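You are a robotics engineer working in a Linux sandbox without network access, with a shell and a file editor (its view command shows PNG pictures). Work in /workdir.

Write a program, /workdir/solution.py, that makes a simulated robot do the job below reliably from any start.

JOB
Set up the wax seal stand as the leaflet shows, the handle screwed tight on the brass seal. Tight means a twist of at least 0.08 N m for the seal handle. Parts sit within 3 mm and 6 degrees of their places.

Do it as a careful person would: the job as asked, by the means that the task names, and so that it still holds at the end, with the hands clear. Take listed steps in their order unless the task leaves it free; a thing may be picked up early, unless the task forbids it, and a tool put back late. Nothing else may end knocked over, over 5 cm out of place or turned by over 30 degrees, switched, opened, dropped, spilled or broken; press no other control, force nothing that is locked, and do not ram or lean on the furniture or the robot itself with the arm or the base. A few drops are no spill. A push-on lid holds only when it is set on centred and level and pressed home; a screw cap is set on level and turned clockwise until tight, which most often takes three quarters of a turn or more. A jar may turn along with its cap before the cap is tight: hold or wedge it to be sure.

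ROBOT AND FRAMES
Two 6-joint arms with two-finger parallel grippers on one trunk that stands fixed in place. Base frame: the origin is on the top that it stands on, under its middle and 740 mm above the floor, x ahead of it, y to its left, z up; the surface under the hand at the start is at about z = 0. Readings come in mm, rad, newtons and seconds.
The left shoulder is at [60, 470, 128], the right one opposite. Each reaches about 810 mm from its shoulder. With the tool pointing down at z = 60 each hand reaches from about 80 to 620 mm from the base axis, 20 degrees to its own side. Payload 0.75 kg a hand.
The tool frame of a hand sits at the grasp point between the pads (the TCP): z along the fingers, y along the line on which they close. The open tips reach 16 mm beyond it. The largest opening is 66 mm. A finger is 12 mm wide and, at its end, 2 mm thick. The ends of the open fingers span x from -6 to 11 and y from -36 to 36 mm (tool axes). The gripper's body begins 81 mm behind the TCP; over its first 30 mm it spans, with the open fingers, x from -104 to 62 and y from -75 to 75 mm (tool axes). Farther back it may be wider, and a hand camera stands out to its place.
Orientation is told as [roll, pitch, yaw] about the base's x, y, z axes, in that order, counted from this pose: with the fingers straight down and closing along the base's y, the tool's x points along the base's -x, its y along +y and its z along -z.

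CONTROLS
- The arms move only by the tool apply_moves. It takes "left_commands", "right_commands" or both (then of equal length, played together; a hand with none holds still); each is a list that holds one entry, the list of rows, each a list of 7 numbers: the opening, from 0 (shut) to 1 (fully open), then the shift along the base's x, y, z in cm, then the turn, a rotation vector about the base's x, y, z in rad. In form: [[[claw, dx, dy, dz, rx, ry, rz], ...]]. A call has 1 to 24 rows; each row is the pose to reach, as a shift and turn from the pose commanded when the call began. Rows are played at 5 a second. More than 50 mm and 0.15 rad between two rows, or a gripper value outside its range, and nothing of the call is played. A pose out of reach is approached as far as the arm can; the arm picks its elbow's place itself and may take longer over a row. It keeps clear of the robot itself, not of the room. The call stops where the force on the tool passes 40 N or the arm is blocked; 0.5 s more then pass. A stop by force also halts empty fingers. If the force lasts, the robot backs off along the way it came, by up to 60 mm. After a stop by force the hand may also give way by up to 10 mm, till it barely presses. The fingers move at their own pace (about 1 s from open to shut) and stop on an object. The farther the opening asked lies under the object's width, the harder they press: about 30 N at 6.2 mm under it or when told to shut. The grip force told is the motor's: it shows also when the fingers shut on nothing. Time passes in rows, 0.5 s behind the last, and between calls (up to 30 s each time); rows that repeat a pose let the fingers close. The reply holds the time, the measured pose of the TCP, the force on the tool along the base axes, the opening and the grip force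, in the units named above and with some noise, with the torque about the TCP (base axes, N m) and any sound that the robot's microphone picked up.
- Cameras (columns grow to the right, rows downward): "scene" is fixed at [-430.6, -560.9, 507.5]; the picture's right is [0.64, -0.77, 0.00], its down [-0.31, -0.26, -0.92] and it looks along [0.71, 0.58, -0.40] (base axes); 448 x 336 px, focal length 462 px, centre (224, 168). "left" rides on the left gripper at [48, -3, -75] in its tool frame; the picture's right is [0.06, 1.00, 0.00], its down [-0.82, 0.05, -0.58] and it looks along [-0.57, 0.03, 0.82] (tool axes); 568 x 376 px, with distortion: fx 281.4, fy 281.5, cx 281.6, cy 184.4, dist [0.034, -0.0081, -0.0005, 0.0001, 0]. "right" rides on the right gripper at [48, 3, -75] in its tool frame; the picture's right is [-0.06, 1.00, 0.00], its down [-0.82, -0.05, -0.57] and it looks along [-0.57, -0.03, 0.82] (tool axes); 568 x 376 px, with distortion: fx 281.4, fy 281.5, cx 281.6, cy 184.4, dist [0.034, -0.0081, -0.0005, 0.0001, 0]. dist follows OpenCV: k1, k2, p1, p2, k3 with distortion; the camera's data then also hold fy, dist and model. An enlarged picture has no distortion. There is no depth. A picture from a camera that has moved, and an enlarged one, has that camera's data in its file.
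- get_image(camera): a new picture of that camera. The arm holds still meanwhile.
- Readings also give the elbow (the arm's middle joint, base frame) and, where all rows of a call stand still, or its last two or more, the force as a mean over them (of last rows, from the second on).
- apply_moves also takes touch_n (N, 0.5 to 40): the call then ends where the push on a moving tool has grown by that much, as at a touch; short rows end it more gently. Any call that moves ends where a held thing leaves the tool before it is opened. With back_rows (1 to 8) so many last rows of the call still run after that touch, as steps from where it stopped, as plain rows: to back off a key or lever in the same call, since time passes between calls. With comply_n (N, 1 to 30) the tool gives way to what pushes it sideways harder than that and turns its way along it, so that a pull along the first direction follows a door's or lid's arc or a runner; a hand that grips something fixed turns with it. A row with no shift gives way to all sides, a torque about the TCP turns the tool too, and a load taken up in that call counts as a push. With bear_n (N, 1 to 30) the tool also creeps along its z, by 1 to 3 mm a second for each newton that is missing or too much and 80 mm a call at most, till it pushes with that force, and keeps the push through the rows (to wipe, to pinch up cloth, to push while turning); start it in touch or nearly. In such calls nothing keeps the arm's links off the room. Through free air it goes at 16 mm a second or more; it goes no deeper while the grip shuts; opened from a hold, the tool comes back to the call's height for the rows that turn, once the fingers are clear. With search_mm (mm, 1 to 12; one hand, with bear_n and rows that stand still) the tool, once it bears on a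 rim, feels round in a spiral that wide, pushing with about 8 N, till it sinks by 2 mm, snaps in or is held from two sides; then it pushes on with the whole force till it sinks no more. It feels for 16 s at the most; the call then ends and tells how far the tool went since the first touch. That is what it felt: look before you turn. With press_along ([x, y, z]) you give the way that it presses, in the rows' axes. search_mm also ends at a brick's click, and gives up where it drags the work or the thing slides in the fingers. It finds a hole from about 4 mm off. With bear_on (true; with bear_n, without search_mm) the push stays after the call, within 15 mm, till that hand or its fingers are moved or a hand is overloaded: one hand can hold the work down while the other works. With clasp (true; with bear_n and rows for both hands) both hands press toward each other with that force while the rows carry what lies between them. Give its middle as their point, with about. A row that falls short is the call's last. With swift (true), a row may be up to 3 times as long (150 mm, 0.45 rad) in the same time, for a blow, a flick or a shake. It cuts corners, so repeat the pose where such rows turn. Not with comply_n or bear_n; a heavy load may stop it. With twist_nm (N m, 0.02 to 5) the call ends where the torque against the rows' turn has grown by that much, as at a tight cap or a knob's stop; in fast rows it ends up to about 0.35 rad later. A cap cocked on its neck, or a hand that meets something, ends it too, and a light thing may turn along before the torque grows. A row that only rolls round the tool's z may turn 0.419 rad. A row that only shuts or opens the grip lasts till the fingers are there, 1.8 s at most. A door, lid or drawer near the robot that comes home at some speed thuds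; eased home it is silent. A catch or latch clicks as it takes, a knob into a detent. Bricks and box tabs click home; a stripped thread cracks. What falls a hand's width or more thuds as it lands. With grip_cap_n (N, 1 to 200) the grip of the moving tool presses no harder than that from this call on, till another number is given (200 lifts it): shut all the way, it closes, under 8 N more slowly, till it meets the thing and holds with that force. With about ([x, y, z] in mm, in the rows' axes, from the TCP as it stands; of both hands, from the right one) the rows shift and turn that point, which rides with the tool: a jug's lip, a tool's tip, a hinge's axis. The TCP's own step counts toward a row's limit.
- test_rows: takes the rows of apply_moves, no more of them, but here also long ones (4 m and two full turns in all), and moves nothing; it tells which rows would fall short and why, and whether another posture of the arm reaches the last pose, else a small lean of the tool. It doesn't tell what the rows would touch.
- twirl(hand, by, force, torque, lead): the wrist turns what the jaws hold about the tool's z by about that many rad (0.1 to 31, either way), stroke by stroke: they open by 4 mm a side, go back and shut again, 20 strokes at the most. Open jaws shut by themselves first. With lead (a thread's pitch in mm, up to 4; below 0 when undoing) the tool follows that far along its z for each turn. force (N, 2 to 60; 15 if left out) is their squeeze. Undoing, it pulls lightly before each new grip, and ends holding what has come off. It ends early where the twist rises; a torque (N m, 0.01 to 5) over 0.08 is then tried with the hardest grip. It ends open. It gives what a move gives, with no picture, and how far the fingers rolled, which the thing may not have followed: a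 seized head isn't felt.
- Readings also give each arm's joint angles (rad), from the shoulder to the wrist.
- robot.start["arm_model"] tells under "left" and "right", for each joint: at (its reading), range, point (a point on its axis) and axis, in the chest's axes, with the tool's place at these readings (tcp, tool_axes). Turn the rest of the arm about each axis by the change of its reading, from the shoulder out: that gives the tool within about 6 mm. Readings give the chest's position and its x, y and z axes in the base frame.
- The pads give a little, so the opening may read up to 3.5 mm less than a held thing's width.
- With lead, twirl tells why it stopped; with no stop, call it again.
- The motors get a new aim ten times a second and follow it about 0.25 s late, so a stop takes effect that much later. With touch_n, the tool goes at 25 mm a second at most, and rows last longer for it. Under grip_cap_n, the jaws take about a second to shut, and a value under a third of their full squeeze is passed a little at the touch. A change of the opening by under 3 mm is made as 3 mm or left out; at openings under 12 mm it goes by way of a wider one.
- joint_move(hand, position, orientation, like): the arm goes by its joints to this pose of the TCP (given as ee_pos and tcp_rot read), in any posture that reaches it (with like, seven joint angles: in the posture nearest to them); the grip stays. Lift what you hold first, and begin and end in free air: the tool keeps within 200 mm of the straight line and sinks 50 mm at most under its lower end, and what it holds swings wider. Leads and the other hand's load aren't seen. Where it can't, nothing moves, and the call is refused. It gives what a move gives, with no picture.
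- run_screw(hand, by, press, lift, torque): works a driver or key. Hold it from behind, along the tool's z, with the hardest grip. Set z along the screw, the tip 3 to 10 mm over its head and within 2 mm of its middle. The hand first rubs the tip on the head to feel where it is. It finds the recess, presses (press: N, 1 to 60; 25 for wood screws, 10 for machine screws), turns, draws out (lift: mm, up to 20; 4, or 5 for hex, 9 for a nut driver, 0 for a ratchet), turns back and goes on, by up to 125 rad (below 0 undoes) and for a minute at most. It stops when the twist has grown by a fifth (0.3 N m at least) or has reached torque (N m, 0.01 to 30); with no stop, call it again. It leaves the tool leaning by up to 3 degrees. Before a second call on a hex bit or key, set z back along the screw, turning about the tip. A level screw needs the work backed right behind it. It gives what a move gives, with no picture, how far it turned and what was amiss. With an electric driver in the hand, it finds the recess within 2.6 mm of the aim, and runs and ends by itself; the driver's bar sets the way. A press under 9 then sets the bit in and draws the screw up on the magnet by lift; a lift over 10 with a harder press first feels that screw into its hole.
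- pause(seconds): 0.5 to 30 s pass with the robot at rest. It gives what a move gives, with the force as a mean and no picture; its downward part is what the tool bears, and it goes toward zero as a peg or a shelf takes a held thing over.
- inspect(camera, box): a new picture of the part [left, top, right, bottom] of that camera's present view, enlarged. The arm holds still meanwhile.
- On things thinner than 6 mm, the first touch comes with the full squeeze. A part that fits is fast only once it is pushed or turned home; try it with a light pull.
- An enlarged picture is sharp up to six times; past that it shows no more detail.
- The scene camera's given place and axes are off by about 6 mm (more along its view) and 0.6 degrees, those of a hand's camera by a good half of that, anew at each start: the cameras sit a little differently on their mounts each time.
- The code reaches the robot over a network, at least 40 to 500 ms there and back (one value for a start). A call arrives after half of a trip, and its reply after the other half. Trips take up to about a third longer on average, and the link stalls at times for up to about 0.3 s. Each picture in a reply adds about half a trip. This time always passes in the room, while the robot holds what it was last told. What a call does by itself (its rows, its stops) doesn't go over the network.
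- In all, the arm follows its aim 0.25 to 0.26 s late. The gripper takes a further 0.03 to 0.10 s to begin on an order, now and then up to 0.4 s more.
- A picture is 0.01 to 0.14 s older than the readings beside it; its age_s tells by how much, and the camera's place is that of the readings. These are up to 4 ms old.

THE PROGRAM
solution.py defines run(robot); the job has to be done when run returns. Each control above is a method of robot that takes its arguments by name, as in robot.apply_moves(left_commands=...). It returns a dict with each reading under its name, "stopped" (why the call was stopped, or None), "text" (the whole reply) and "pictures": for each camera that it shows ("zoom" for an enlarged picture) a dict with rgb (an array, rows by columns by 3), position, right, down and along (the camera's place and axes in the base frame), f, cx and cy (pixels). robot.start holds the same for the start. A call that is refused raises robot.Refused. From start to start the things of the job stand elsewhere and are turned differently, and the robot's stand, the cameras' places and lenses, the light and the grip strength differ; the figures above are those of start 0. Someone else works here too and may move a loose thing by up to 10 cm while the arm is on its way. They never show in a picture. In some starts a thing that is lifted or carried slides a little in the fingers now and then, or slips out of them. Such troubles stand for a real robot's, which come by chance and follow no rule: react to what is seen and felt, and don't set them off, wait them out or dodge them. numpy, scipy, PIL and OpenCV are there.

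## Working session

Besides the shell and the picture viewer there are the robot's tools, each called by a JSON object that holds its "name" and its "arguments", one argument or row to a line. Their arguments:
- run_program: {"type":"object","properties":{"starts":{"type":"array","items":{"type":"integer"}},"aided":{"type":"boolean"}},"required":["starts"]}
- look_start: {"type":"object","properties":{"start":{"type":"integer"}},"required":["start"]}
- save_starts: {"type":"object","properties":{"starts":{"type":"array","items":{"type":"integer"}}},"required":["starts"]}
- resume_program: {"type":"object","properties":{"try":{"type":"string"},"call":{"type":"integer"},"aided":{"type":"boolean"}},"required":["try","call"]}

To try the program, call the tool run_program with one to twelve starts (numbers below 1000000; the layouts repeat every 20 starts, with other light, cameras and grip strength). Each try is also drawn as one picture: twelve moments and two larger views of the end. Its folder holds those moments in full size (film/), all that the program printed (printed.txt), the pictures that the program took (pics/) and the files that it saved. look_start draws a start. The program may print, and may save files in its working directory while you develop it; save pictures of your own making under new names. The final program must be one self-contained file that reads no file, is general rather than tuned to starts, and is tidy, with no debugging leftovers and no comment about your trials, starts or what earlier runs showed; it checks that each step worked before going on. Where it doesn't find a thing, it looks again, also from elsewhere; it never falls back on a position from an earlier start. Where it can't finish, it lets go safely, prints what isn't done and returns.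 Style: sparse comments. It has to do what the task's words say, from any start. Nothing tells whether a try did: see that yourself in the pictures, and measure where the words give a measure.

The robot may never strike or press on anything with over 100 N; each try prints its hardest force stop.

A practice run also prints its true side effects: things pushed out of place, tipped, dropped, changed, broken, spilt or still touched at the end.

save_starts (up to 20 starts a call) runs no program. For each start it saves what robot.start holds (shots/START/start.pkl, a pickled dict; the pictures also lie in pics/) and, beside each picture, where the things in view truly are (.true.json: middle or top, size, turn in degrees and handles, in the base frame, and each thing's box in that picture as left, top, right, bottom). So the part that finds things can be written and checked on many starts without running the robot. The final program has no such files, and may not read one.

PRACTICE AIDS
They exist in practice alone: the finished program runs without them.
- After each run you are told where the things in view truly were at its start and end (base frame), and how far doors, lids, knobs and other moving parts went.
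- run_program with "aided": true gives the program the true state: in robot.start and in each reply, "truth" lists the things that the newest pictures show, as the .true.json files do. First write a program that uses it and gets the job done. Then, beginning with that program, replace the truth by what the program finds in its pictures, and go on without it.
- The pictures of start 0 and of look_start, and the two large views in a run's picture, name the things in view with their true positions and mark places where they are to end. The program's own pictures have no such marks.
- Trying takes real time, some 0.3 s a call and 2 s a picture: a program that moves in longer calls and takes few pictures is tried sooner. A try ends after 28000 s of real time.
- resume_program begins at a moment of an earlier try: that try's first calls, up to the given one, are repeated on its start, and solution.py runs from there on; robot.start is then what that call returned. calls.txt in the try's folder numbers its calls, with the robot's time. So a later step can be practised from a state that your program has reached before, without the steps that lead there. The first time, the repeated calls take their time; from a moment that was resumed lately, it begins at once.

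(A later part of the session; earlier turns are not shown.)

```bash
cd /workdir; cat src/d_parts.py
```

```text
# How far a part may lie from a guess: shifts in mm, turns in rad.
LOOSE = [10, 10, 4, 0.15, 0.15, 0.3]
# How far off an outline its edge is sought, round by round.
REACHES = np.array([9, 8, 6, 5, 4, 3, 2, 1.4, 1, 0.7, 0.5])
FREE_MAT = np.array([0, -180, MAT_Z])


def ring(radius, z, at=(0, 0), count=32):
    a = np.arange(count) * 2 * np.pi / count
    return np.c_[at[0] + radius * np.cos(a), at[1] + radius * np.sin(a), np.full(count, float(z))]


def turned(*profile, at=(0, 0), count=32):
    return np.concatenate([ring(radius, z, at, count) for radius, z in profile])


def square(half, z):
    return np.array([[half, half, z], [-half, half, z], [-half, -half, z], [half, -half, z]], float)


def outward(loop):
    normals = unit((np.roll(loop, -1, 0) - loop)[:, ::-1] * [1, -1])
    return normals * np.sign(((loop - loop.mean(0)) * normals).sum())


def beyond(uv, loop):
    """How far the points lie outside a convex loop."""
    return ((uv[:, None] - loop) * outward(loop)).sum(-1).max(1)


def find_edges(view, uv, normals, colours, reach):
    """Offset along each normal to the likeliest edge, its clearness, and whether the colour ends there."""
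    step = max(0.5, reach / 25)
    t = np.arange(-reach - 4 * step, reach + 4.1 * step, step)
    line = uv[:, None] + normals[:, None] * t[:, None]
    beside = normals[:, None, ::-1] * [1.5, -1.5]
    tones = sum(view.sample(view.tones, line + k * beside) for k in (-1, 0, 1)) / 3
    slope = norm(tones[:, 3:] - tones[:, :-3])
    own = np.take_along_axis(view.pick(view.colours, line), colours[:, None, None], 2)[..., 0]
    ends = cv2.blur(own[:, :-7] - own[:, 7:], (3, 1))
    left, here, right = slope[:, 1:-3], slope[:, 2:-2], slope[:, 3:-1]
    t = t[3:-4] + step / 2
    score = np.minimum(here, 1.5 + 0.1 * here) * (0.3 + np.maximum(ends, -0.2)) * np.exp(-1.5 * (t / reach) ** 2)
    score *= (here >= left) & (here >= right) & view.shows(line[:, 3:-4])
    best = np.arange(len(uv)), score.argmax(1)
    shift = 0.5 * (left - right)[best] / np.minimum((left - 2 * here + right)[best], -1e-6)
    return t[best[1]] + step * shift, np.minimum(here[best], 1) * (score[best] > 0), ends[best]


def tilt(pose):
    return angle(pose.R[..., 2], Z)


class Shape:
    """Convex pieces and rims (closed lines on its top or bottom), each with the colour inside it."""

    def __init__(self, pieces, rims=(), counts=lambda points: True, window=()):
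        self.pieces, self.rims, self.counts, self.window = pieces, list(rims), counts, window
        self.points = np.concatenate([points for points, _ in pieces or rims])
        inner = [points + share * (np.roll(points, len(points) * k // 4, 0) - points)
                 for points, _ in pieces for share, k in ((0.25, 1), (0.5, 1), (0.75, 1), (0.3, 2), (0.5, 2))]
        self.body = np.concatenate([self.points] + inner)
        self.middle = (self.points.min(0) + self.points.max(0)) / 2

    def outline(self, view, pose, count=160):
        """Points of the shape on its outlines in the view, their normals there, and the colours inside."""
        loops = []
        for points, colour in self.pieces:
            uv = view.project(pose(points))
            hull = cv2.convexHull(uv.astype(np.float32), returnPoints=False)[:, 0]
            loops.append((points[hull], uv[hull], colour))
        depths = [norm(pose(points).mean(0) - view.cam.p) for points, _ in self.pieces]
        height = (view.cam.p - pose(self.middle[None])[0]) @ pose.R[:, 2]
        loops += [(points, view.project(pose(points)), colour) for points, colour in self.rims
                  if (height > 20 if points[0, 2] >= self.middle[2] else height < -20)]
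        sides = [norm(np.roll(uv, -1, 0) - uv) + 1e-6 for _, uv, _ in loops]
        normals = [outward(uv) for _, uv, _ in loops]
        spacing, found = sum(side.sum() for side in sides) / count, []
        for k, (points, uv, colour) in enumerate(loops):
            ends = np.cumsum(sides[k])
            s = np.arange(spacing / 2, ends[-1], spacing)
            j = np.searchsorted(ends, s)
            back = ((ends[j] - s) / sides[k][j])[:, None]
            points = points[j] * back + np.roll(points, -1, 0)[j] * (1 - back)
            uv = view.project(pose(points))
            keep = view.shows(uv) & self.counts(view.frame(pose(points)))
            if k < len(self.pieces):
                free = [beyond(uv, loops[i][1]) > 1 for i, (_, other) in enumerate(self.pieces)
                        if i != k and (other == colour or depths[i] < depths[k])]
                through = [beyond(uv, view.project(pose(rim))) < -1.5 for rim in self.window]
                keep &= np.all(free, 0) | (np.all(through, 0) if through else False)
            found.append(np.c_[points, normals[k][j], np.full(len(j), colour)][keep])
        found = np.concatenate(found)
        return found[:, :3], found[:, 3:5], found[:, 5].astype(int)

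    def fit(self, views, guess, sd, wide=5, fine=0.7, resting=False):
        """The pose that lays the outlines on the pictures' edges, and the share of them that it explains."""
        pose, hold = guess, np.diag(1 / np.array(sd, float) ** 2)
        start = guess(self.middle[None])[0]
        for reach in REACHES[(REACHES <= wide) & (REACHES >= fine)]:
            middle = pose(self.middle[None])[0]
            info, pull = hold.copy(), hold @ np.r_[start - middle, pose.to(guess)[3:]]
            hits = total = 0
            for view in views:
                points, normals, colours = self.outline(view, pose)
                if len(points) < 8:
                    continue
                points = pose(points)
                uv, scale = view.project(points), view.f / norm(middle - view.cam.p)
                pixels = max(reach * scale, 2)
                miss, clear, ends = find_edges(view, uv, normals, colours, pixels)
                g = np.stack([((view.project(points + 0.01 * e) - uv) * normals).sum(1) * 100 for e in np.eye(3)], 1)
                J = np.c_[g, np.cross(points - middle, g)]
                w = clear * (0.5 + np.maximum(ends, 0)) / (1 + (2 * miss / pixels) ** 2) ** 2
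                w /= 4 * (0.5 + (0.1 * pixels) ** 2 + (0.15 * scale) ** 2)
                info, pull = info + (J.T * w) @ J, pull + (J.T * w) @ miss
                hits += (clear * (0.6 + 0.4 * (ends > 0.25)) * (np.abs(miss) < 0.6 + 0.3 * scale)).sum()
                total += len(miss)
            if resting:
                points = pose(self.body)
                lowest, above = points[(points[:, 2] - ground_level(points, 1.5)).argmin()], self.lowest(pose)
                J = np.r_[Z, np.cross(lowest - middle, Z)]
                w = 4 / (1 + (above / (reach if above > 0 else max(reach, 4))) ** 2) ** 2
                info, pull = info + w * np.outer(J, J), pull - w * J * above
            step = np.linalg.solve(info, pull)
            pose = Pose(middle + step[:3], rot(step[3:])) @ Pose(pose.p - middle, pose.R)
        return pose, hits / (total + 20)


class Rest:
    """A way in which a part can lie, pitched by so many degrees with a point of its axis over the origin.

    It is spotted from afar by its `blob`: colour, radius and height. The ends of a `long` one
    may lie at different heights.
    """

    def __init__(self, pitch, blob, yaws, over=0, long=False, roll=0):
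        self.pose = Pose(R=rot(Y * pitch * DEG) @ rot(Z * roll * DEG)) @ Pose(-Z * over)
        self.blob, self.yaws, self.long = blob, yaws, long


class Part(Shape):
    """A loose part. It looks the same after a turn of `repeat` degrees about its axis; a `mark` tells its top."""

    def __init__(self, name, pieces, rims, repeat, rests, window=(), mark=None):
        super().__init__(pieces, rims, lambda points: STAND.distance(points) > 0.3, window)
        self.name, self.repeat, self.rests, self.mark = name, repeat * DEG, rests, mark

    def lowest(self, poses, margin=1.5):
        """Height of the lowest point over the ground."""
        points = poses(self.body)
        return (points[..., 2] - ground_level(points, margin)).min(-1)

    def dropped(self, poses):
        return poses.moved(np.multiply.outer(-self.lowest(poses), Z))

    def laid(self, rest, spot, yaw):
        """The pose in which it settles at this spot."""
        pitches = np.arange(-12, 21, 2) if rest.long else np.zeros(1)
        poses = Pose([*spot, 0], rot(Z * yaw * DEG)) @ Pose(np.outer(0 * pitches, Z), rot(np.outer(pitches * DEG, Y)))
        poses = self.dropped(poses @ rest.pose)
        return poses[poses(self.middle[None])[:, 0, 2].argmin()]

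    def on_mat(self, rests):
        return [self.laid(rest, FREE_MAT[:2], 0) for rest in rests]

    def rolled(self, pose):
        """The same pose of a part that does not stand level, with its x axis pointing downmost."""
        if abs(pose.R[2, 2]) > 0.99 or self is SPOON:
            return pose
        roll = np.arctan2(-pose.R[2, 1], -pose.R[2, 0])
        return pose @ Pose(R=rot(Z * self.repeat * np.round(roll / self.repeat)))

    def guesses(self, rest, spot):
        """Poses in which it could lie with its blob over this spot."""
        poses = [self.laid(rest, spot, yaw) for yaw in rest.yaws]
        for middle, half in ((MAT_MID, MAT_HALF), (0, STAND_HALF)):
            beyond = np.abs(spot - middle) - half
            k = beyond.argmax()
            if abs(beyond[k] - 3) < 12 and not rest.long:
                tip = np.cross(Z, np.eye(3)[k] * np.sign(spot - middle)[k]) * 20 * DEG
                poses += [self.dropped(pose.moved(turn=tip)) for pose in poses]
        return poses

    def spots(self, rest, views, count):
        """Places where the views show a blob of its colour and size."""
        colour, radius, height = rest.blob
        cells = np.moveaxis(np.mgrid[-400:201:2.5, -440:441:2.5], 0, -1)
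        points = np.concatenate([cells, ground_level(cells)[..., None] + height], -1)
        sums, weights = np.zeros((2,) + cells.shape[:2])
        for view in views:
            uv, ray = view.project(points), points - view.cam.p
            w = view.shows(uv) * (ray[..., 2] / norm(ray)) ** 4 * (300 / np.maximum(norm(ray), 200)) ** 2
            sums, weights = sums + w * view.pick(view.colours[..., colour], uv), weights + w
        seen = sums / (weights + 0.05) * (np.abs(cells) > STAND_HALF).any(-1) ** (colour == PALE)
        r = norm(np.moveaxis(np.mgrid[-16:17, -16:17], 0, -1)) * 2.5
        inside, around = r <= radius, (r > radius + 3) & (r < radius + 11)
        score = cv2.filter2D(seen, -1, inside / inside.sum() - 1.5 * around / around.sum())
        peaks = (score >= cv2.dilate(score, np.ones((9, 9)))) & (score > 0.1)
        return cells[peaks][np.argsort(-score[peaks])[:count]]

    def tint(self, views, pose):
        """How well the colours within its outline agree."""
        sums = count = 0
        for view in views:
            for points, colour in self.pieces + self.rims[:1]:
                uv = view.project(pose(0.3 * points.mean(0) + 0.7 * points)[::max(len(points) // 12, 1)])
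                seen = view.pick(view.colours, uv[view.shows(uv)])
                glare = 0.25 * seen[:, PALE] * (colour in (GOLD, COPPER))
                shade = 0.25 * seen[:, GREY] * (colour == PALE and abs(pose.R[2, 2]) < 0.5)
                sums, count = sums + (seen[:, colour] + glare + shade).sum(), count + len(seen)
        return sums / (count + 3)

    def apart(self, a, b):
        """How far its shape in one pose stands off that in the other."""
        return norm(a(self.points)[:, None] - b(self.points)).min(1).max()

    def shown(self, view, pose):
        return view.shows(view.project(pose(self.points))).mean()

    def best_views(self, views, pose, count):
        worth = [self.shown(view, pose) ** 2 * view.f / norm(view.cam.p - pose.p) for view in views]
        return [views[k] for k in np.argsort(worth)[::-1][:count] if worth[k] > 0.4 * max(worth)]

    def follow(self, views, guess, sd=LOOSE, wide=5, fine=0.7):
        """Its pose near the guess, level if it seems to lie so, and how well that fits."""
        pose, share = self.fit(views, guess, sd, wide, fine, resting=True)
        pose = self.rolled(pose)
        for rest in self.rests:
            up = pose.R @ rest.pose.R[2]
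            if not rest.long and angle(up, Z) < 16 * DEG:
                middle, turn = pose(self.middle[None])[0], unit(np.cross(up, Z)) * angle(up, Z)
                level = self.dropped(Pose(middle, rot(turn)) @ pose.moved(-middle))
                borne = ground_level(middle, 2) >= ground_level(level(self.points), 1.5).max()
                if borne and abs(level.p[2] - pose.p[2]) < 4:
                    flat = self.fit(views, level, [5, 5, 0.1, 0.002, 0.002, 0.2], 3)
                    pose, share = flat if flat[1] > share - 0.12 else (pose, share)
                break
        share *= np.interp(self.lowest(pose, 6), [-7, -4], [0.5, 1])
        return pose, share * min(0.3 + 3 * self.tint(views, pose), 1) * self.marked(views, pose)

    def marked(self, views, pose):
        """How far the enlarged views bear out that its top is where the pose has it."""
        return self.mark([view for view in views if view.f > 500], pose) if self.mark else 1

    def measure(self, views, guess):
        """Its pose in close views. Unless it clearly lies the usual way up, all others are tried."""
        fits = [self.follow(views, guess)]
        pose, share = fits[0]
        if share < 0.62 or angle(pose.R @ self.rests[0].pose.R[2], Z) > 35 * DEG:
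            middle, dice = pose(self.middle[None])[0], np.random.default_rng(0)
            for rest in self.rests:
                for yaw in np.arange(0, 360, 12) * DEG:
                    R = rot(dice.normal(0, [0.2, 0.2, 0.01])) @ rot(Z * yaw) @ rest.pose.R
                    other = self.dropped(Pose(middle + dice.normal(0, 2, 3), R) @ Pose(-self.middle))
                    other, score = self.follow(views, other, [10, 10, 6, 0.3, 0.3, 0.3], 8)
                    fits.append((other, score - 0.04))
        pose, share = best_fit(fits)
        if self is STOVE and abs(pose.R[2, 2]) > 0.9:
            pose = pose @ stove_turn([view.within(pose) for view in views])
        return pose, share

    def gripped(self, views, guess, fresh):
        """Its pose between the fingers, in views within the tool. It takes a clearly better fit to show a slide."""
        def score(fit):
            return fit[1] * self.marked(views, fit[0]) * (1 - 0.4 * abs(guess.to(fit[0])[4]))

        if self is STOVE:
            guess = guess @ stove_turn([view.within(guess) for view in views])
        slack = np.array([1.5, 0.5, 1.5, 0.03, 0.1, 0.05])
        hold, share = self.fit(views, guess, slack if fresh else slack * ([0.15] * 5 + [0.7]), 3, 0.5)
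        if self is SPOON:
            roll, share = spoon_roll([view.within(hold) for view in views])
            hold = hold @ roll
        slides = [(Pose(Z * down, rot(Y * turn * DEG)) @ guess, slack * [2, 1, 2, 1, 1, 1], 4)
                  for down in (-3, 0, 4, 8, 12) for turn in range(-16, 17, 8)]
        slides += [(guess.moved([x, 0, z]), slack * [1, 1, 1, 1, 0.3, 1], 2)
                   for x in (-6, -4, -2, 2, 4, 6) for z in (0, 2.5)]
        slides.append((guess, slack * [5, 2, 5, 2, 3, 2], 9))
        for starts, doubt, gain in (([(guess, slack, 3)], 0.8, 0.08), (slides, 0.62, 0.1)):
            so_far = score((hold, share))
            if so_far < doubt:
                slid = max((self.fit(views, *start, 0.5) for start in starts), key=score)
                hold, share = slid if score(slid) > so_far + gain else (hold, share)
        return hold, share

    def swung(self, view, hold):
        """Its pose between the fingers, however far it has swung about them or slid along itself."""
        pad, along = np.array([3, 0, 10]), np.eye(3)[np.ptp(self.points, axis=0).argmax()]
        guesses = [Pose(pad, rot(Y * turn * DEG)) @ hold.moved(-pad) @ Pose(along * slide)
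                   for turn in range(0, 360, 15) for slide in range(-48, 49, 12)]
        fits = [self.fit([view], guess, [6, 1, 6, 0.1, 0.2, 0.1], 8) for guess in guesses]
        return best_fit((pose, share * min(0.3 + 3 * self.tint([view], pose), 1)) for pose, share in fits)

    def find_at(self, views, rest, spot):
        guesses = self.guesses(rest, spot)
        near = self.best_views(views, guesses[0], 3)
        guesses.sort(key=lambda pose: -self.tint(near, pose))
        fits = [self.follow(near, guess, LOOSE, 8, 1) for guess in guesses[:3 if rest.long else 6]]
        return best_fit(fits)

    def find(self, views, toppled=False):
        """Its likeliest pose in the views, or None, and the share of its outline that fits."""
        fits = [(None, 0)]
        for rest in self.rests if toppled else self.rests[:1]:
            spots = self.spots(rest, views, 4)
            for spot in list(spots) + [spot + step for spot in spots[:2] for step in ring(8, 0, count=5)[:, :2]]:
                fits.append(self.find_at(views, rest, spot))
                if fits[-1][1] > 0.55:
                    break
        return best_fit(fits)


def shows_wick(view, face):
    scale, shade = view.f / norm(view.cam.p - face.p), np.log(view.rgb.mean(2) + 10)
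    dots = np.abs(cv2.GaussianBlur(shade, (0, 0), 0.35 * scale) - cv2.GaussianBlur(shade, (0, 0), 0.9 * scale))
    inner = view.pick(dots, view.project(face(turned(*[(r / 2, z) for r in range(1, 6) for z in (15, 17)]))))
    outer = view.pick(dots, view.project(face(turned(*[(r, 15) for r in range(6, 13)]))))
    return inner.max() > 4 * np.percentile(outer, 90) + 0.012


def wick_mark(views, pose):
    """The wick shows as a dot on the tea light's top, and there is none on its bottom."""
    verdicts = []
    for view in views:
        side = unit(view.cam.p - pose.p - 8 * pose.R[:, 2]) @ pose.R[:, 2]
        if abs(side) > 0.2:
            face = pose if side > 0 else pose @ Pose(Z * 16, rot(X * np.pi))
            verdicts.append(0.3 if shows_wick(view, face) != (side > 0) else 1.2 if side > 0 else 1)
    return max(verdicts, default=1 if tilt(pose) < 45 * DEG else 0.96)


def stud_mark(views, pose):
    views = [view for view in views if angle(view.cam.p - pose.p, pose.R[:, 2]) < 65 * DEG]
    if not views:
        return 1 if tilt(pose) < 45 * DEG else 0.88
    return min(0.3 + 2.5 * STUD.fit(views, pose, [0.5] * 3 + [0.01] * 3, 1, 0.5)[1], 1)


def spoon_roll(views):
    """How the spoon has rolled about its round grip, in views within its supposed pose."""
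    guesses = [Pose(R=rot(X * roll * DEG)) for roll in (0, -7, 7)]
    return best_fit(SPOON.fit(views, guess, [0.3, 0.5, 0.3, 0.1, 0.01, 0.01], 3, 0.5) for guess in guesses)


def stove_turn(views):
    """How the stove is turned about its axis, by where its legs show, in views within its supposed pose."""
    turns = Pose(np.zeros((90, 3)), rot(np.outer(np.arange(-45, 45) * DEG, Z)))
    legs, score = turns(turned(*[(25.5, z) for z in range(2, 40, 2)], count=4)), 0
    for view in views:
        ray, uv = legs - view.cam.p, view.project(legs)
        radii = np.array([norm((legs + ray * ((z - legs[..., 2:]) / ray[..., 2:]))[..., :2]) for z in (41, 53)])
        free = ((radii > 31).all(0) | (radii < 13).all(0) | (view.cam.p[2] < 0)) & view.shows(uv)
        left, right = (view.sample(view.tones, view.project(legs + k * unit(np.cross(ray, Z)))) for k in (-4, 4))
        middle = view.sample(view.tones, uv)
        bar = np.sqrt(np.clip(((middle - left) * (middle - right)).sum(-1), 0, 4))
        score += (bar * (0.3 + view.pick(view.colours, uv)[..., COPPER]) * free).sum(1)
    score = sum(np.roll(score, k) for k in range(-2, 3)) / 5
    best = score.argmax()
    clear = score[best] > max(1.8 * np.roll(score, -best)[10:-9].max(), 6)
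    return turns[best] if clear and abs(best - 45) > 2 else Pose()


STUD = Shape([(turned((4, 17.5), (4, 24), (3, 25)), GOLD)], [(ring(3, 25), GOLD)])
LEGS = 25.5 * np.array([[1, 0], [0, 1], [-1, 0], [0, -1]])
SQUARE_POCKET = np.array([0, -68, 0])
TEA_LIGHT = Part(
    "tea light", [(turned((18, 0), (19.05, 1.25), (19.05, 15.9)), PALE)],
    [(ring(19.1, 15.9), PALE), (ring(18.35, 15.6), PALE), (ring(18, 0), PALE), (ring(19.05, 1.4), PALE)], 1,
    [Rest(0, (PALE, 18, 16), [0]), Rest(180, (PALE, 18, 16), [0]), Rest(90, (PALE, 13, 25), range(0, 360, 15), 8)],
    mark=wick_mark)
# Upside down, it rests on its wax rather than on the cup's thin rim.
TEA_LIGHT.body[:, 2] = np.minimum(TEA_LIGHT.body[:, 2], 15)
STOVE = Part(
    "stove", [(turned((29.05, 41), (29.05, 53)), COPPER)]
    + [(turned((1.8, 0.2), (2.42, 1.2), (2.42, 41), at=at, count=12), COPPER) for at in LEGS],
    [(ring(29.05, 53), COPPER), (ring(15, 53), DARK)], 90,
    [Rest(0, (COPPER, 28, 53), range(0, 90, 15)), Rest(180, (COPPER, 28, 12), range(0, 90, 15)),
     Rest(78, (COPPER, 18, 32), range(0, 360, 10), 45, True, 45)], window=[ring(15, 53), ring(15, 48)])
SPOON = Part(
    "spoon", [(turned((9.9, -12.8), (15.6, -6.4), (17.6, 0)), GOLD),
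              (turned((1.6, 19), (1.6, 45), count=12)[:, [2, 0, 1]], GOLD),
              (turned((4.8, 45), (6.25, 49), (6.25, 101), (3.8, 105))[:, [2, 0, 1]], BROWN)],
    [(ring(15.8, 0), WAX)], 360,
    [Rest(0, (WAX, 15, 14), range(0, 360, 5), 0, True), Rest(180, (GOLD, 16, 8), range(0, 360, 5), 0, True)])
SEAL = Part(
    "seal", [(np.r_[square(11, 0), square(12.05, 1), square(12.05, 17)], GOLD),
             (turned((4, 17), (4, 24), (3, 25)), GOLD)],
    [(square(12.05, 17), GOLD)], 90,
    [Rest(0, (GOLD, 13, 14), [0, 30, 60]), Rest(90, (GOLD, 13, 16), range(0, 360, 20), 10),
     Rest(139, (GOLD, 13, 16), range(0, 360, 20), 9)], mark=stud_mark)
HANDLE = Part(
    "handle", [(turned((8, 0), (8, 12)), GOLD), (turned((8.45, 12), (6.7, 28.4)), BROWN),
               (turned((7, 28.4), (13, 46), (13, 62), (7, 69)), BROWN)], [(ring(7, 69), BROWN)], 1,
    [Rest(90, (BROWN, 13, 13), range(0, 360, 10), 51, True), Rest(0, (BROWN, 13, 55), [0])])
PARTS = [TEA_LIGHT, STOVE, SPOON, SEAL, HANDLE]
STAND_TOP = Shape([], [(ring(3.1, STAND_Z, at, 16), DARK) for at in LEGS]
                  + [(ring(19.65, STAND_Z), GREY), (square(12.5, STAND_Z) + SQUARE_POCKET, GREY),
                     (square(1, STAND_Z) * [*STAND_HALF, 1], PALE)])
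FINGERTIPS = Shape([(points, DARK) for points in finger_points(FULL_OPENING, FINGER[[0, 3]])],
                   counts=lambda points: points[:, 2] > -6)
```

```bash
cd /workdir; cat src/e_room.py; sed -n 1,330p src/f_job.py
```

```text
class Block:
    """An obstacle: a box whose edges along its own z are rounded."""

    def __init__(self, middle, half, rounding=0.0, R=np.eye(3)):
        self.pose, self.half, self.rounding = Pose(middle, R), np.array(half, float), rounding

    def at(self, pose):
        pose = pose @ self.pose
        return Block(pose.p, self.half, self.rounding, pose.R)

    def distance(self, points):
        d = np.abs((points - self.pose.p) @ self.pose.R) - self.half
        flat = d[..., :2] + self.rounding
        side = norm(np.maximum(flat, 0)) + np.minimum(flat.max(-1), 0) - self.rounding
        return np.hypot(np.maximum(side, 0), np.maximum(d[..., 2], 0)) + np.minimum(np.maximum(side, d[..., 2]), 0)


def drum(middle, radius, half_length, R=np.eye(3)):
    return Block(middle, [radius, radius, half_length], radius, R)


GROUND = [Block([0, 0, -100], [2000, 2000, 100]), Block([*MAT_MID, 0], [*MAT_HALF, MAT_Z])]
STAND = Block([0, 0, 0], [*STAND_HALF, STAND_Z])
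FORK = [drum([0, 78, 50], 5, 25), Block([0, 78, 80], [11, 4, 7])]
PEG_AND_REST = [drum([-28, -218, 9], 4.5, 10), Block([-56, 234, 10], [14, 5, 10])]
# The leaflet leans back from its foot. As long as no part lies there, all room behind the mat is kept out of.
LEAFLET = Block([150, 0, 140], [150, 230, 170]).at(Pose(-4 * X, rot(Y * 23 * DEG)))
REAR = Block([150, 0, 140], [150, 600, 170]).at(Pose(160 * X, rot(Y * 23 * DEG)))
# The trunk and the shoulders, in the base frame.
ROBOT = [drum([8, 0, 0], 52, 58), drum([8, 0, 0], 36, 120), drum([-15, 0, 0], 35, 500)]
ROBOT += [drum([60, y, 0], radius, height) for y in (470, -470) for radius, height in ((105, 40), (75, 170))]
# How far an arm may lean out past its own base; there is a wall on the right.
ELBOW_ROOM = {"left": 120, "right": 55}
LOW_PARTS = Block([0, 0, 0], [600, 600, 36])
BULK = {TEA_LIGHT: [drum([0, 0, 8], 19, 8)],
        STOVE: [drum([0, 0, 26.5], 29, 26.5)],
        SPOON: [drum([0, 0, -6], 17.6, 6.5), Block([30, 0, 0], [16, 2, 2]),
                drum([75, 0, 0], 6.3, 30, rot(Y * 90 * DEG))],
        SEAL: [Block([0, 0, 8.5], [12, 12, 8.5]), drum([0, 0, 21], 4, 4)],
        HANDLE: [drum([0, 0, 18], 8, 18), drum([0, 0, 52], 13, 17)]}


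def ground_level(points, margin=0.0):
    """Height of table, mat, stand or pocket under the points; the margin shrinks what is raised."""
    xy = points[..., :2]
    on_mat, on_stand = (np.abs(xy - MAT_MID) < MAT_HALF - margin).all(-1), (np.abs(xy) < STAND_HALF - margin).all(-1)
    in_pocket = (norm(xy) < 19.65 + margin) | (np.abs(xy - SQUARE_POCKET[:2]) < 12.5 + margin).all(-1)
    return np.select([in_pocket, on_stand, on_mat], [POCKET_Z, STAND_Z, MAT_Z], 0.0)


def find_leaflet(views):
    """The room that the leaflet takes, by where the bare table is seen to end behind the mat."""
    options = np.mgrid[144:270:2, -12:13].reshape(2, -1).T
    feet = Pose(options[:, :1] * X, rot(options[:, 1:] * DEG * Z))
    line, steps, seen = np.outer(np.arange(-400, 401, 10), Y), 0, 0.5
    for view in views:
        before, behind = (view.project(feet(line + X * k)) for k in (-4, 5))
        shown, wood = view.shows(before) & view.shows(behind), view.colours[..., WOOD]
        steps, seen = steps + shown * (view.pick(wood, before) - view.pick(wood, behind)), seen + shown
    score = cv2.blur(steps / seen, (43, 1), borderType=cv2.BORDER_CONSTANT)
    foot, middle = np.unravel_index(score.argmax(), score.shape)
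    return LEAFLET.at(feet[foot] @ Pose(line[middle])) if score.max() > 0.5 else REAR


def gap(points, blocks):
    return reduce(np.minimum, (block.distance(points) for block in blocks))


def hand_balls(width):
    fingers = np.concatenate(finger_points(width))
    return np.r_[np.c_[fingers, np.zeros(len(fingers))], BODY]


def arm_balls(arm, q):
    """Middles of balls along the forearm and the hand, for keeping the arms apart."""
    tool, _, joints = arm.chain(q)
    elbow, wrist = joints[..., 2, :], joints[..., 4, :]
    forearm = np.stack([elbow + (wrist - elbow) * k for k in (0, 0.25, 0.5, 0.75)], -2)
    return arm.base()(forearm), arm.base()(tool(np.r_[BODY[:, :3], [[0, 0, -45], [0, 0, -10]]]))


def spare_reach(q):
    """How much farther the arm could stretch."""
    return 606 * (1 - np.cos((q[..., 2] - STRAIGHT) / 2))


def shoulder_gap(arm, q):
    """About how far the hand stays from where the robot would stop it short of its own shoulder."""
    foot = drum(arm.points[1] * [1, 1, 0], 112, 66)
    return (foot.distance(arm.chain(q)[0](np.outer([0, -45, -95], Z))) - [38, 61, 79]).min(-1)


def clearance(arm, q, blocks, width, other=None, load=None):
    """Least gap between the arm (with a load of points in the tool's frame) and its surroundings."""
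    balls = hand_balls(width)
    if load is not None:
        balls = np.r_[balls, np.c_[load, np.zeros(len(load))]]
    forearm, hand = arm_balls(arm, q)
    mine = np.concatenate([forearm, hand], -2)
    beyond_base = arm.sign * (mine[..., 1] - arm.base()(arm.points)[1, 1])
    least = np.min([(gap(arm.tool(q)(balls[:, :3]), blocks) - balls[:, 3]).min(-1),
                    gap(forearm, blocks).min(-1) - 45, ELBOW_ROOM[arm.side] - beyond_base.max(-1)], axis=0)
    if other is not None:
        theirs = np.concatenate(arm_balls(other, other.q))
        least = np.minimum(least, norm(mine[..., None, :] - theirs).min((-1, -2)) - 100)
    return least


class Fitting:
    """How a part is held and where it goes.

    It is `width` wide between the fingers. The `seating` grasps put it in place, the `turning` ones
    only lay it elsewhere or another way up. It meets its seat `entry` above its goal, with this much
    `slack`, and any of the `turns` about the vertical will do there. It is aimed `drop` above its goal.
    """

    def __init__(self, width, seating, turning, goal, entry, slack, turns, drop=0.0):
        self.width, self.entry, self.slack, self.drop = width, entry, slack, drop
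        self.seating = len(seating)
        self.grasps = Pose.stack([grasp for grasp, _ in seating + turning])
        self.costs = np.array([cost for _, cost in seating + turning])
        self.goals = Pose.stack([goal.moved(turn=Z * turn * DEG) for turn in turns])


def grasps_at(spot, depth, yaws, leans, cost=0, level=True, pad=3.0, roll=0):
    """Grasps with the fingertips that deep beyond the spot, each with its cost; `level` ones should not lean."""
    found = [(rot(X * roll * DEG) @ facing(yaw * DEG, lean * DEG), cost + level * (lean / 12) ** 2)
             for yaw in yaws for lean in leans]
    return [(Pose(spot - axes @ [pad, 0, FINGER[0, 0] - depth], axes), cost) for axes, cost in found]


def turning_grasps(spot, depth, yaws, leans, cost=0):
    return grasps_at(spot, depth, yaws, [side * lean for lean in leans for side in (1, -1)], cost, False)


def gripped_width(part, grasp):
    """The handle is thinner at its ferrule."""
    return 16 if part is HANDLE and grasp(Z[None] * 10)[0, 2] < 30 else FITTINGS[part].width


LEANS, AROUND, SQUARELY = range(-24, 25, 12), range(0, 360, 20), range(0, 360, 90)
SEAL_HOME = SQUARE_POCKET + Z * POCKET_Z
# The thread's length, the turn of one stroke, and the twist aimed at beyond the wrist's friction.
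THREAD, STROKE, TIGHT = 5.0, 2.5, 0.15
FITTINGS = {
    TEA_LIGHT: Fitting(
        38, grasps_at(Z * 10, 4.8, AROUND, LEANS) + grasps_at(Z * 12, 4, AROUND, LEANS, 4),
        turning_grasps(Z * 8.5, 4.5, [0, 180], [36, 45, 54, 90, 126, 135, 144])
        + grasps_at(Z * 4, 4, range(0, 360, 45), [180], level=False),
        Pose(Z * POCKET_Z), 7, 0.55, range(0, 360, 40), 2.5),
    STOVE: Fitting(
        58, grasps_at(Z * 47, 17, SQUARELY, LEANS)
        + grasps_at(Z * 47, 17, [yaw for yaw in range(0, 360, 15) if yaw % 90], LEANS, 1),
        turning_grasps(Z * 47, 12, range(0, 360, 15), [42])
        + turning_grasps(Z * 45, 4.5, range(45, 360, 90), [80, 122, 134, 180]),
        Pose(Z * POCKET_Z), 7, 0.55, SQUARELY),
    SPOON: Fitting(
        12.5, [grasp for x, cost in ((56, 0), (50, 1), (63, 2), (94, 8))
               for grasp in grasps_at(X * x, 6, [180], range(-30, 31, 6), cost)],
        [grasp for x in (56, 70, 82, 95) for roll in (0, -18, 18)
         for grasp in grasps_at(X * x, 6 - abs(roll) / 7, [0, 180], LEANS, x / 20, roll=roll)]
        + [grasp for x in (66, 80) for grasp in turning_grasps(X * x, 4, [0, 180], [122, 130, 138, 160, 180])],
        Pose([0, 0, 82.3], rot(Z * 90 * DEG)), 11, 0.7, [0]),
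    SEAL: Fitting(
        24, grasps_at(Z * 10, 5.3, SQUARELY, LEANS) + grasps_at(Z * 12, 4, SQUARELY, LEANS, 6),
        turning_grasps(Z * 9, 5, SQUARELY, [35, 45, 55, 90, 115, 135]),
        Pose(SEAL_HOME), 7, 0.5, SQUARELY, 3),
    HANDLE: Fitting(
        26, grasps_at(Z * 54, 14, range(0, 360, 30), [0], pad=0),
        grasps_at(Z * 54, 10, [0, 180], [-108, -96, -84, -72, -66, -60, -54, -48, -42, 50, 72, 90, 108], level=False)
        + grasps_at(Z * 54, 6, [-20, 20, 160, 200], [-108, -90, -72, -54, 72, 90, 108], 2, level=False)
        + grasps_at(Z * 7, 5, [0, 180], range(-126, -53, 12), 12, level=False),
        Pose(SEAL_HOME + Z * (17 + THREAD)), 3, 0.6, range(0, 360, 30)),
}
# An overturned spoon is stood on its bowl like this, and falls the right way up.
STEEP = Rest(-64, None, [])
# Height of the first lift, height in the end, and share of the way toward free air.
WAYS_OUT = [(0, 0, 0), (47, 47, 0), (60, 60, 0), (74, 74, 0), (100, 100, 0), (47, 74, 0.4), (74, 74, 0.4),
            (130, 130, 0), (47, 105, 0.7), (105, 105, 0.4), (105, 105, 0.9), (150, 150, 0.6), (0, 130, 0.6)]
# Points that the left hand looks at (x, y, yaw of the view); the right hand mirrors them.
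SURVEY = [(80, 220, 20), (-100, 230, 170), (-80, 70, 120), (90, 50, 40)]
LOOKOUTS = [(-60, 200, 80), (80, 170, 80), (-90, 60, 60), (90, 40, 110), (-20, 330, 90), (-170, 170, 110),
            (-270, 220, 110), (120, 330, 20), (-150, 300, 130), (170, 140, 30)]
SPARE_SPOTS = [(x, side * y) for side in (1, -1) for x, y in ((-40, 160), (20, 200), (75, 150), (90, 45))]


def backed(pose, distance):
    """The pose drawn back along its own z."""
    return pose @ Pose(-Z * distance)


class Job:
    def __init__(self, robot):
        self.troubles = Trouble, ValueError, robot.Refused
        self.arms = [Arm(robot, "left"), Arm(robot, "right")]
        self.places, self.seated = {}, {}
        self.surveyed = self.tight = False
        self.stand = Pose()
        self.leaflet = self.rear = REAR
        self.held = self.hold = self.carrier = None
        self.failures = {part: np.zeros((2, 1, len(FITTINGS[part].costs))) for part in PARTS}
        self.choice, self.vain_searches = None, 0

    # Moving about

    def other(self, arm):
        return self.arms[arm is self.arms[0]]

    def room(self, arm, without=None):
        blocks = GROUND + [STAND, self.leaflet, self.rear] + FORK + PEG_AND_REST
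        blocks += [block.at(arm.base()) for block in ROBOT]
        return blocks + [block.at(pose) for part, pose in self.places.items() if part is not without
                         for block in BULK[part]]

    def airspace(self, arm):
        """What to pass over, wherever the loose parts may have been put meanwhile."""
        blocks = self.room(arm, self.held) + [LOW_PARTS]
        if STOVE not in self.seated and self.held is not STOVE:
            middle = self.places[STOVE].p * [1, 1, 0] if STOVE in self.places else np.zeros(3)
            blocks.append(drum(middle, 130 if STOVE in self.places else 600, 62))
        return blocks

    def ways_out(self, arm, q, blocks, load):
        """Joint waypoints that lift the hand and draw it toward free air, each way with its clearance."""
        tool, balls, ways = arm.tool(q), hand_balls(arm.width), []
        lowest = (tool(balls[:, :3])[:, 2] - balls[:, 3]).min()
        lowest = lowest if load is None else min(lowest, tool(load)[:, 2].min())
        inward, steps = (np.array([-10, arm.sign * 130, 0]) - tool.p) * [1, 1, 0], np.arange(1, 5)[:, None] / 4
        for first, level, pull in WAYS_OUT:
            lift, end = Z * max(first - lowest, 0), Z * max(level - lowest, 0) + pull * inward
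            shifts = np.r_[steps * lift, lift + steps * (end - lift)]
            qs, ok = arm.solve(Pose(tool.p + shifts, np.broadcast_to(tool.R, (8, 3, 3))), q)
            if ok.all():
                least = clearance(arm, qs[3:], blocks, arm.width, self.other(arm), load).min()
                ways.append((qs, min(least, max(spare_reach(qs).min() - 5, 2.5))))
        return [way for way in ways if way[1] > 2]

    def route(self, arm, start, goal):
        """Legs of joint waypoints that lift the hand, swing it over and lower it, or None."""
        load = self.hold(self.held.points[::3]) if self.held and arm is self.carrier else None
        blocks, best = self.airspace(arm), (0, None)
        outs, backs = (self.ways_out(arm, q, blocks, load) for q in (start, goal))
        for i, k in sorted(np.ndindex(len(outs), len(backs)), key=lambda pair: sum(pair) + max(pair)):
            (out, first), (back, last) = outs[i], backs[k]
            if min(first, last) > best[0] + 2:
                swing = clearance(arm, np.linspace(out[-1], back[-1], 30), blocks, arm.width, self.other(arm), load)
                least = min(first, last, swing.min())
                if least > best[0] + 2:
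                    best = least, [out, back[-1:], np.r_[back[::-1], [goal]]]
                if least > 9:
                    break
        return best[1]

    def travel(self, arm, goal):
        legs = self.route(arm, arm.q, goal)
        if legs is None:
            via = arm.solve(arm.base() @ Pose([290, arm.sign * 160, 200], facing(-arm.sign)))[0]
            via[5] = (arm.q[5] + goal[5]) / 2
            first, second = self.route(arm, arm.q, via), self.route(arm, via, goal)
            if first is None or second is None:
                raise Blocked("there is no free way for the %s arm" % arm.side)
            legs = first + second
        for leg in legs:
            if np.abs(leg[-1] - arm.q).max() > 0.02:
                steps = [q for q, before in zip(leg, np.r_[[arm.q], leg]) if np.abs(q - before).max() > 1e-3]
                check(arm.follow(steps, 20 if self.held else 30))

    def park(self, arm):
        if np.abs(arm.parked() - arm.q).max() > 0.1:
            self.travel(arm, arm.parked())

    def aim(self, arm, point, distance, yaw, slant):
        """Points the hand's camera at the point, as nearly from the given side and slant as it can."""
        self.park(self.other(arm))
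        options = np.array(list(product(range(0, 360, 15), range(-30, 31, 15), (1, 1.25))))
        axes = rot(Z * options[:, :1] * DEG) @ rot(Y * options[:, 1:2] * DEG) @ DOWN
        cams = Pose(0 * options, axes) @ arm.camera_mount()
        sight = cams.R @ unit(np.array([0, -0.28, 1]))
        q, ok = arm.solve(Pose(point - sight * distance * options[:, 2:] - cams.p, axes))
        ok &= (clearance(arm, q, self.airspace(arm), FULL_OPENING, self.other(arm)) > 14) & (spare_reach(q) > 22)
        cost = np.abs(angle(sight, -Z) / DEG - slant) / 10 + np.abs((options[:, 0] - yaw + 180) % 360 - 180) / 40
        cost += 3 * options[:, 2] + 4 * np.maximum(np.abs(q[:, 0]) - 1.8, 0)
        for goal in q[ok][np.argsort(cost[ok])[:5]]:
            with suppress(Blocked):
                self.travel(arm, goal)
                return arm.fix(arm.look())
        return None

    # Finding things

    def find_mat(self, arm):
        check(self.other(arm).follow([self.other(arm).parked()]))
        for x, y, z, yaw, lean in ((250, 170, 210, 60, 20), (230, 190, 170, 75, 25), (280, 200, 240, 90, 25),
                                   (220, 170, 190, 30, 25), (260, 170, 150, 90, 5)):
            pose = arm.base() @ Pose([x, arm.sign * y, z], facing(-arm.sign * yaw * DEG, lean * DEG))
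            check(arm.follow([arm.solve(pose)[0]]))
            view = arm.look()
            view.grey = arm.grey = first_cast(view)
            read, fix = view.cam, fix_on_mat(view, True, True)
            view.cam = fix[0] if fix else read
            offset = stand_offset(view) if fix else None
            if offset is not None:
                arm.cal[18:20] = arm.cal_mean[18:20] = arm.cal[18:20] + (view.cam.p - offset - read.p)[:2]
                arm.fixes.append((view.q, view.cam.moved(-offset), fix[1]))
                arm.calibrate()
                return view
        raise Lost("the mat was not found")

    def survey(self):
        first = [self.find_mat(arm) for arm in self.arms]
        views = []
        for arm, view in zip(self.arms, first):
            own = [view] + [self.aim(arm, [x, arm.sign * y, 10], 290, -arm.sign * yaw, 15) for x, y, yaw in SURVEY]
            more = (self.aim(arm, [x, arm.sign * y, 10], 290, -arm.sign * yaw, 15) for x, y, yaw in LOOKOUTS[::-1])
            own = [view for view in own if view]
            while not arm.find_fingers(own):
                own.append(next(filter(None, more), None))
                if own[-1] is None:
                    raise Lost("the fingertips were not found in the %s camera" % arm.side)
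            for view in own:
                arm.place_view(view)
            views += own
        self.leaflet, self.surveyed = find_leaflet(views), True
        for part in PARTS:
            pose, share = part.find(views)
            if share > 0.45:
                self.places[part] = pose
        for part in PARTS:
            if part not in self.places:
                with suppress(Lost):
                    self.search(part)

    def search(self, part, near=None):
        """Looks all over the table for a part, beginning where it was last."""
        self.places.pop(part, None)
        if part is TEA_LIGHT and self.search_stand():
            return
        spots = [(x, side * y, -side * yaw) for x, y, yaw in LOOKOUTS for side in (1, -1)]
        if near is not None:
            spots = [(*near[:2], -np.sign(near[1]) * 90)] + sorted(spots, key=lambda spot: norm(spot[:2] - near[:2]))
        for x, y, yaw in spots:
            arm = self.arms[int(y < 0)]
            view = self.aim(arm, [x, y, 10], 270, yaw + 50 * self.vain_searches, 22)
            pose, share = part.find([view], True) if view else (None, 0)
            if share > 0.33 and self.leaflet.distance(pose.p) > -10:
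                pose, close = part.measure([view, arm.zoom(view, pose(part.points))], pose)
                if close > 0.3 and max(share, close) > 0.5:
                    self.places[part] = pose
                    return
        self.vain_searches += 1
        raise Lost("the %s was not found" % part.name)

    def search_stand(self):
        """Whether the tea light is on the stand, where only its rim and wick set it off."""
        arm = self.arms[self.vain_searches % 2]
        view = self.aim(arm, Z * STAND_Z, 170, 0, 20)
        for y in (0, -50, 50) if view else ():
            close = arm.zoom(view, square(40, STAND_Z) + Y * y)
            spots = np.mgrid[-30:31:10, y - 20:y + 21:10].reshape(2, -1).T
            guesses = [TEA_LIGHT.laid(TEA_LIGHT.rests[0], spot, 0) for spot in spots]
            pose, share = best_fit(TEA_LIGHT.follow([close], guess, LOOSE, 8) for guess in guesses)
            if share > 0.42:
                self.places[TEA_LIGHT] = pose
                return True
        return False

    def notice(self, arm, view):
        """Takes note of loose parts that the view shows in new places. Returns whether there are any."""
        moved = False
        for part, pose in list(self.places.items()):
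            if part in self.seated or part is self.held:
                continue
            now, share = part.follow([view], pose) if part.shown(view, pose) > 0.5 else (None, 0)
            if share < 0.6:
                now, share = best_fit([(now, share), part.find([view])])
            if share > 0.55 and part.shown(view, now) > 0.6 and part.apart(now, pose) > 5:
                self.places[part] = part.measure([view, arm.zoom(view, now(part.points))], now)[0]
                moved |= part.apart(self.places[part], pose) > 5
        return moved

    # Planning

    def efforts(self, arm, part, places, grasps):
        """Joint angles and effort (infinite where it cannot be done) for each place with each grasp."""
        tools = places[:, None] @ grasps
        qs, efforts = np.zeros(tools.p.shape[:2] + (6,)), np.full(tools.p.shape[:2], np.inf)
        index = np.argwhere((tools.R[..., 2, 2] < -0.24) & (np.abs(tools.R[..., 2, 1]) < 0.5))
        if len(index) == 0:
            return qs, efforts
        blocks, width = self.room(arm, part), min(FITTINGS[part].width + 8, FULL_OPENING)
        raised = [block for block in blocks if block not in GROUND + [STAND]]
        q, (bend, least) = None, np.full((2, len(index)), np.inf)
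        for back, lift in ((0, 0), (45, 0), (0, 45)):
            near, ok = arm.solve(backed(tools[tuple(index.T)], back).moved(Z * lift), q)
            if not ok.any():
                return qs, efforts
            index, q, near = index[ok], (near if q is None else q)[ok], near[ok]
            bend = np.minimum(bend[ok], near[:, 2])
            least = np.minimum(least[ok], clearance(arm, near, raised, width) - 0.08 * (back + lift))
        least = np.minimum(least, clearance(arm, q, GROUND + [STAND], width) * 3 + 3)
        limit = np.minimum(q - arm.limits[:, 0], arm.limits[:, 1] - q).min(-1)
        effort = 0.15 / np.maximum(limit, 0.05) + 8 / np.maximum(least, 0.5) + 0.5 / np.maximum(bend - 0.45, 0.05) ** 2
        effort += q[:, 3] ** 2 + 0.3 / q[:, 4] + 8 * tools.R[(*index.T, 2, 1)] ** 2
        effort += 2 * np.maximum(20 - shoulder_gap(arm, q), 0)
        qs[tuple(index.T)], efforts[tuple(index.T)] = q, np.where(least > 1, effort, np.inf)
        return qs, efforts

    def spare_places(self, part, lying):
        """Poses in which the part could be put down on free parts of the mat, lying in one of these ways."""
        lying = [pose.moved(-pose(part.middle[None])[0] * [1, 1, 0]) for pose in lying]
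        poses = Pose.stack([Pose([*spot, 0], rot(Z * yaw * DEG)) @ pose
                            for spot in SPARE_SPOTS for yaw in range(0, 360, 30) for pose in lying])
        points = poses(part.points[::3])
        blocks = [block for block in self.room(self.arms[0], part) if block not in GROUND]
        return poses[(gap(points, blocks).min(-1) > 20) & (ground_level(points, 5) > 0).all(-1)]

    def plan(self, part):
        """The next move on the part's easiest way to its seat (arm, grasp, place, whether it is the last), or None."""
        def either_arm(places, grasps):
            return (np.array(column) for column in zip(*[self.efforts(arm, part, places, grasps) for arm in self.arms]))

        fitting = FITTINGS[part]
        q_start, start = either_arm(Pose.stack([self.places[part]]), fitting.grasps)
        start += 5 * self.failures[part]
        overturned = part is SPOON and tilt(self.places[part]) > 90 * DEG
        if overturned:
            places = self.spare_places(part, part.on_mat([STEEP]))
            q_end, end = either_arm(places, fitting.grasps)
        else:
            places = fitting.goals
            q_end, end = either_arm(self.stand @ places.moved(Z * fitting.drop), fitting.grasps[:fitting.seating])
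        best, spare = (np.inf, None), None
        for moves in range(1, 5):
            count = end.shape[2]
            swing = np.abs(q_end - q_start[:, :, :count]).sum(-1)
            total = start[..., :count] + fitting.costs[:count] + end + 0.3 * swing
```

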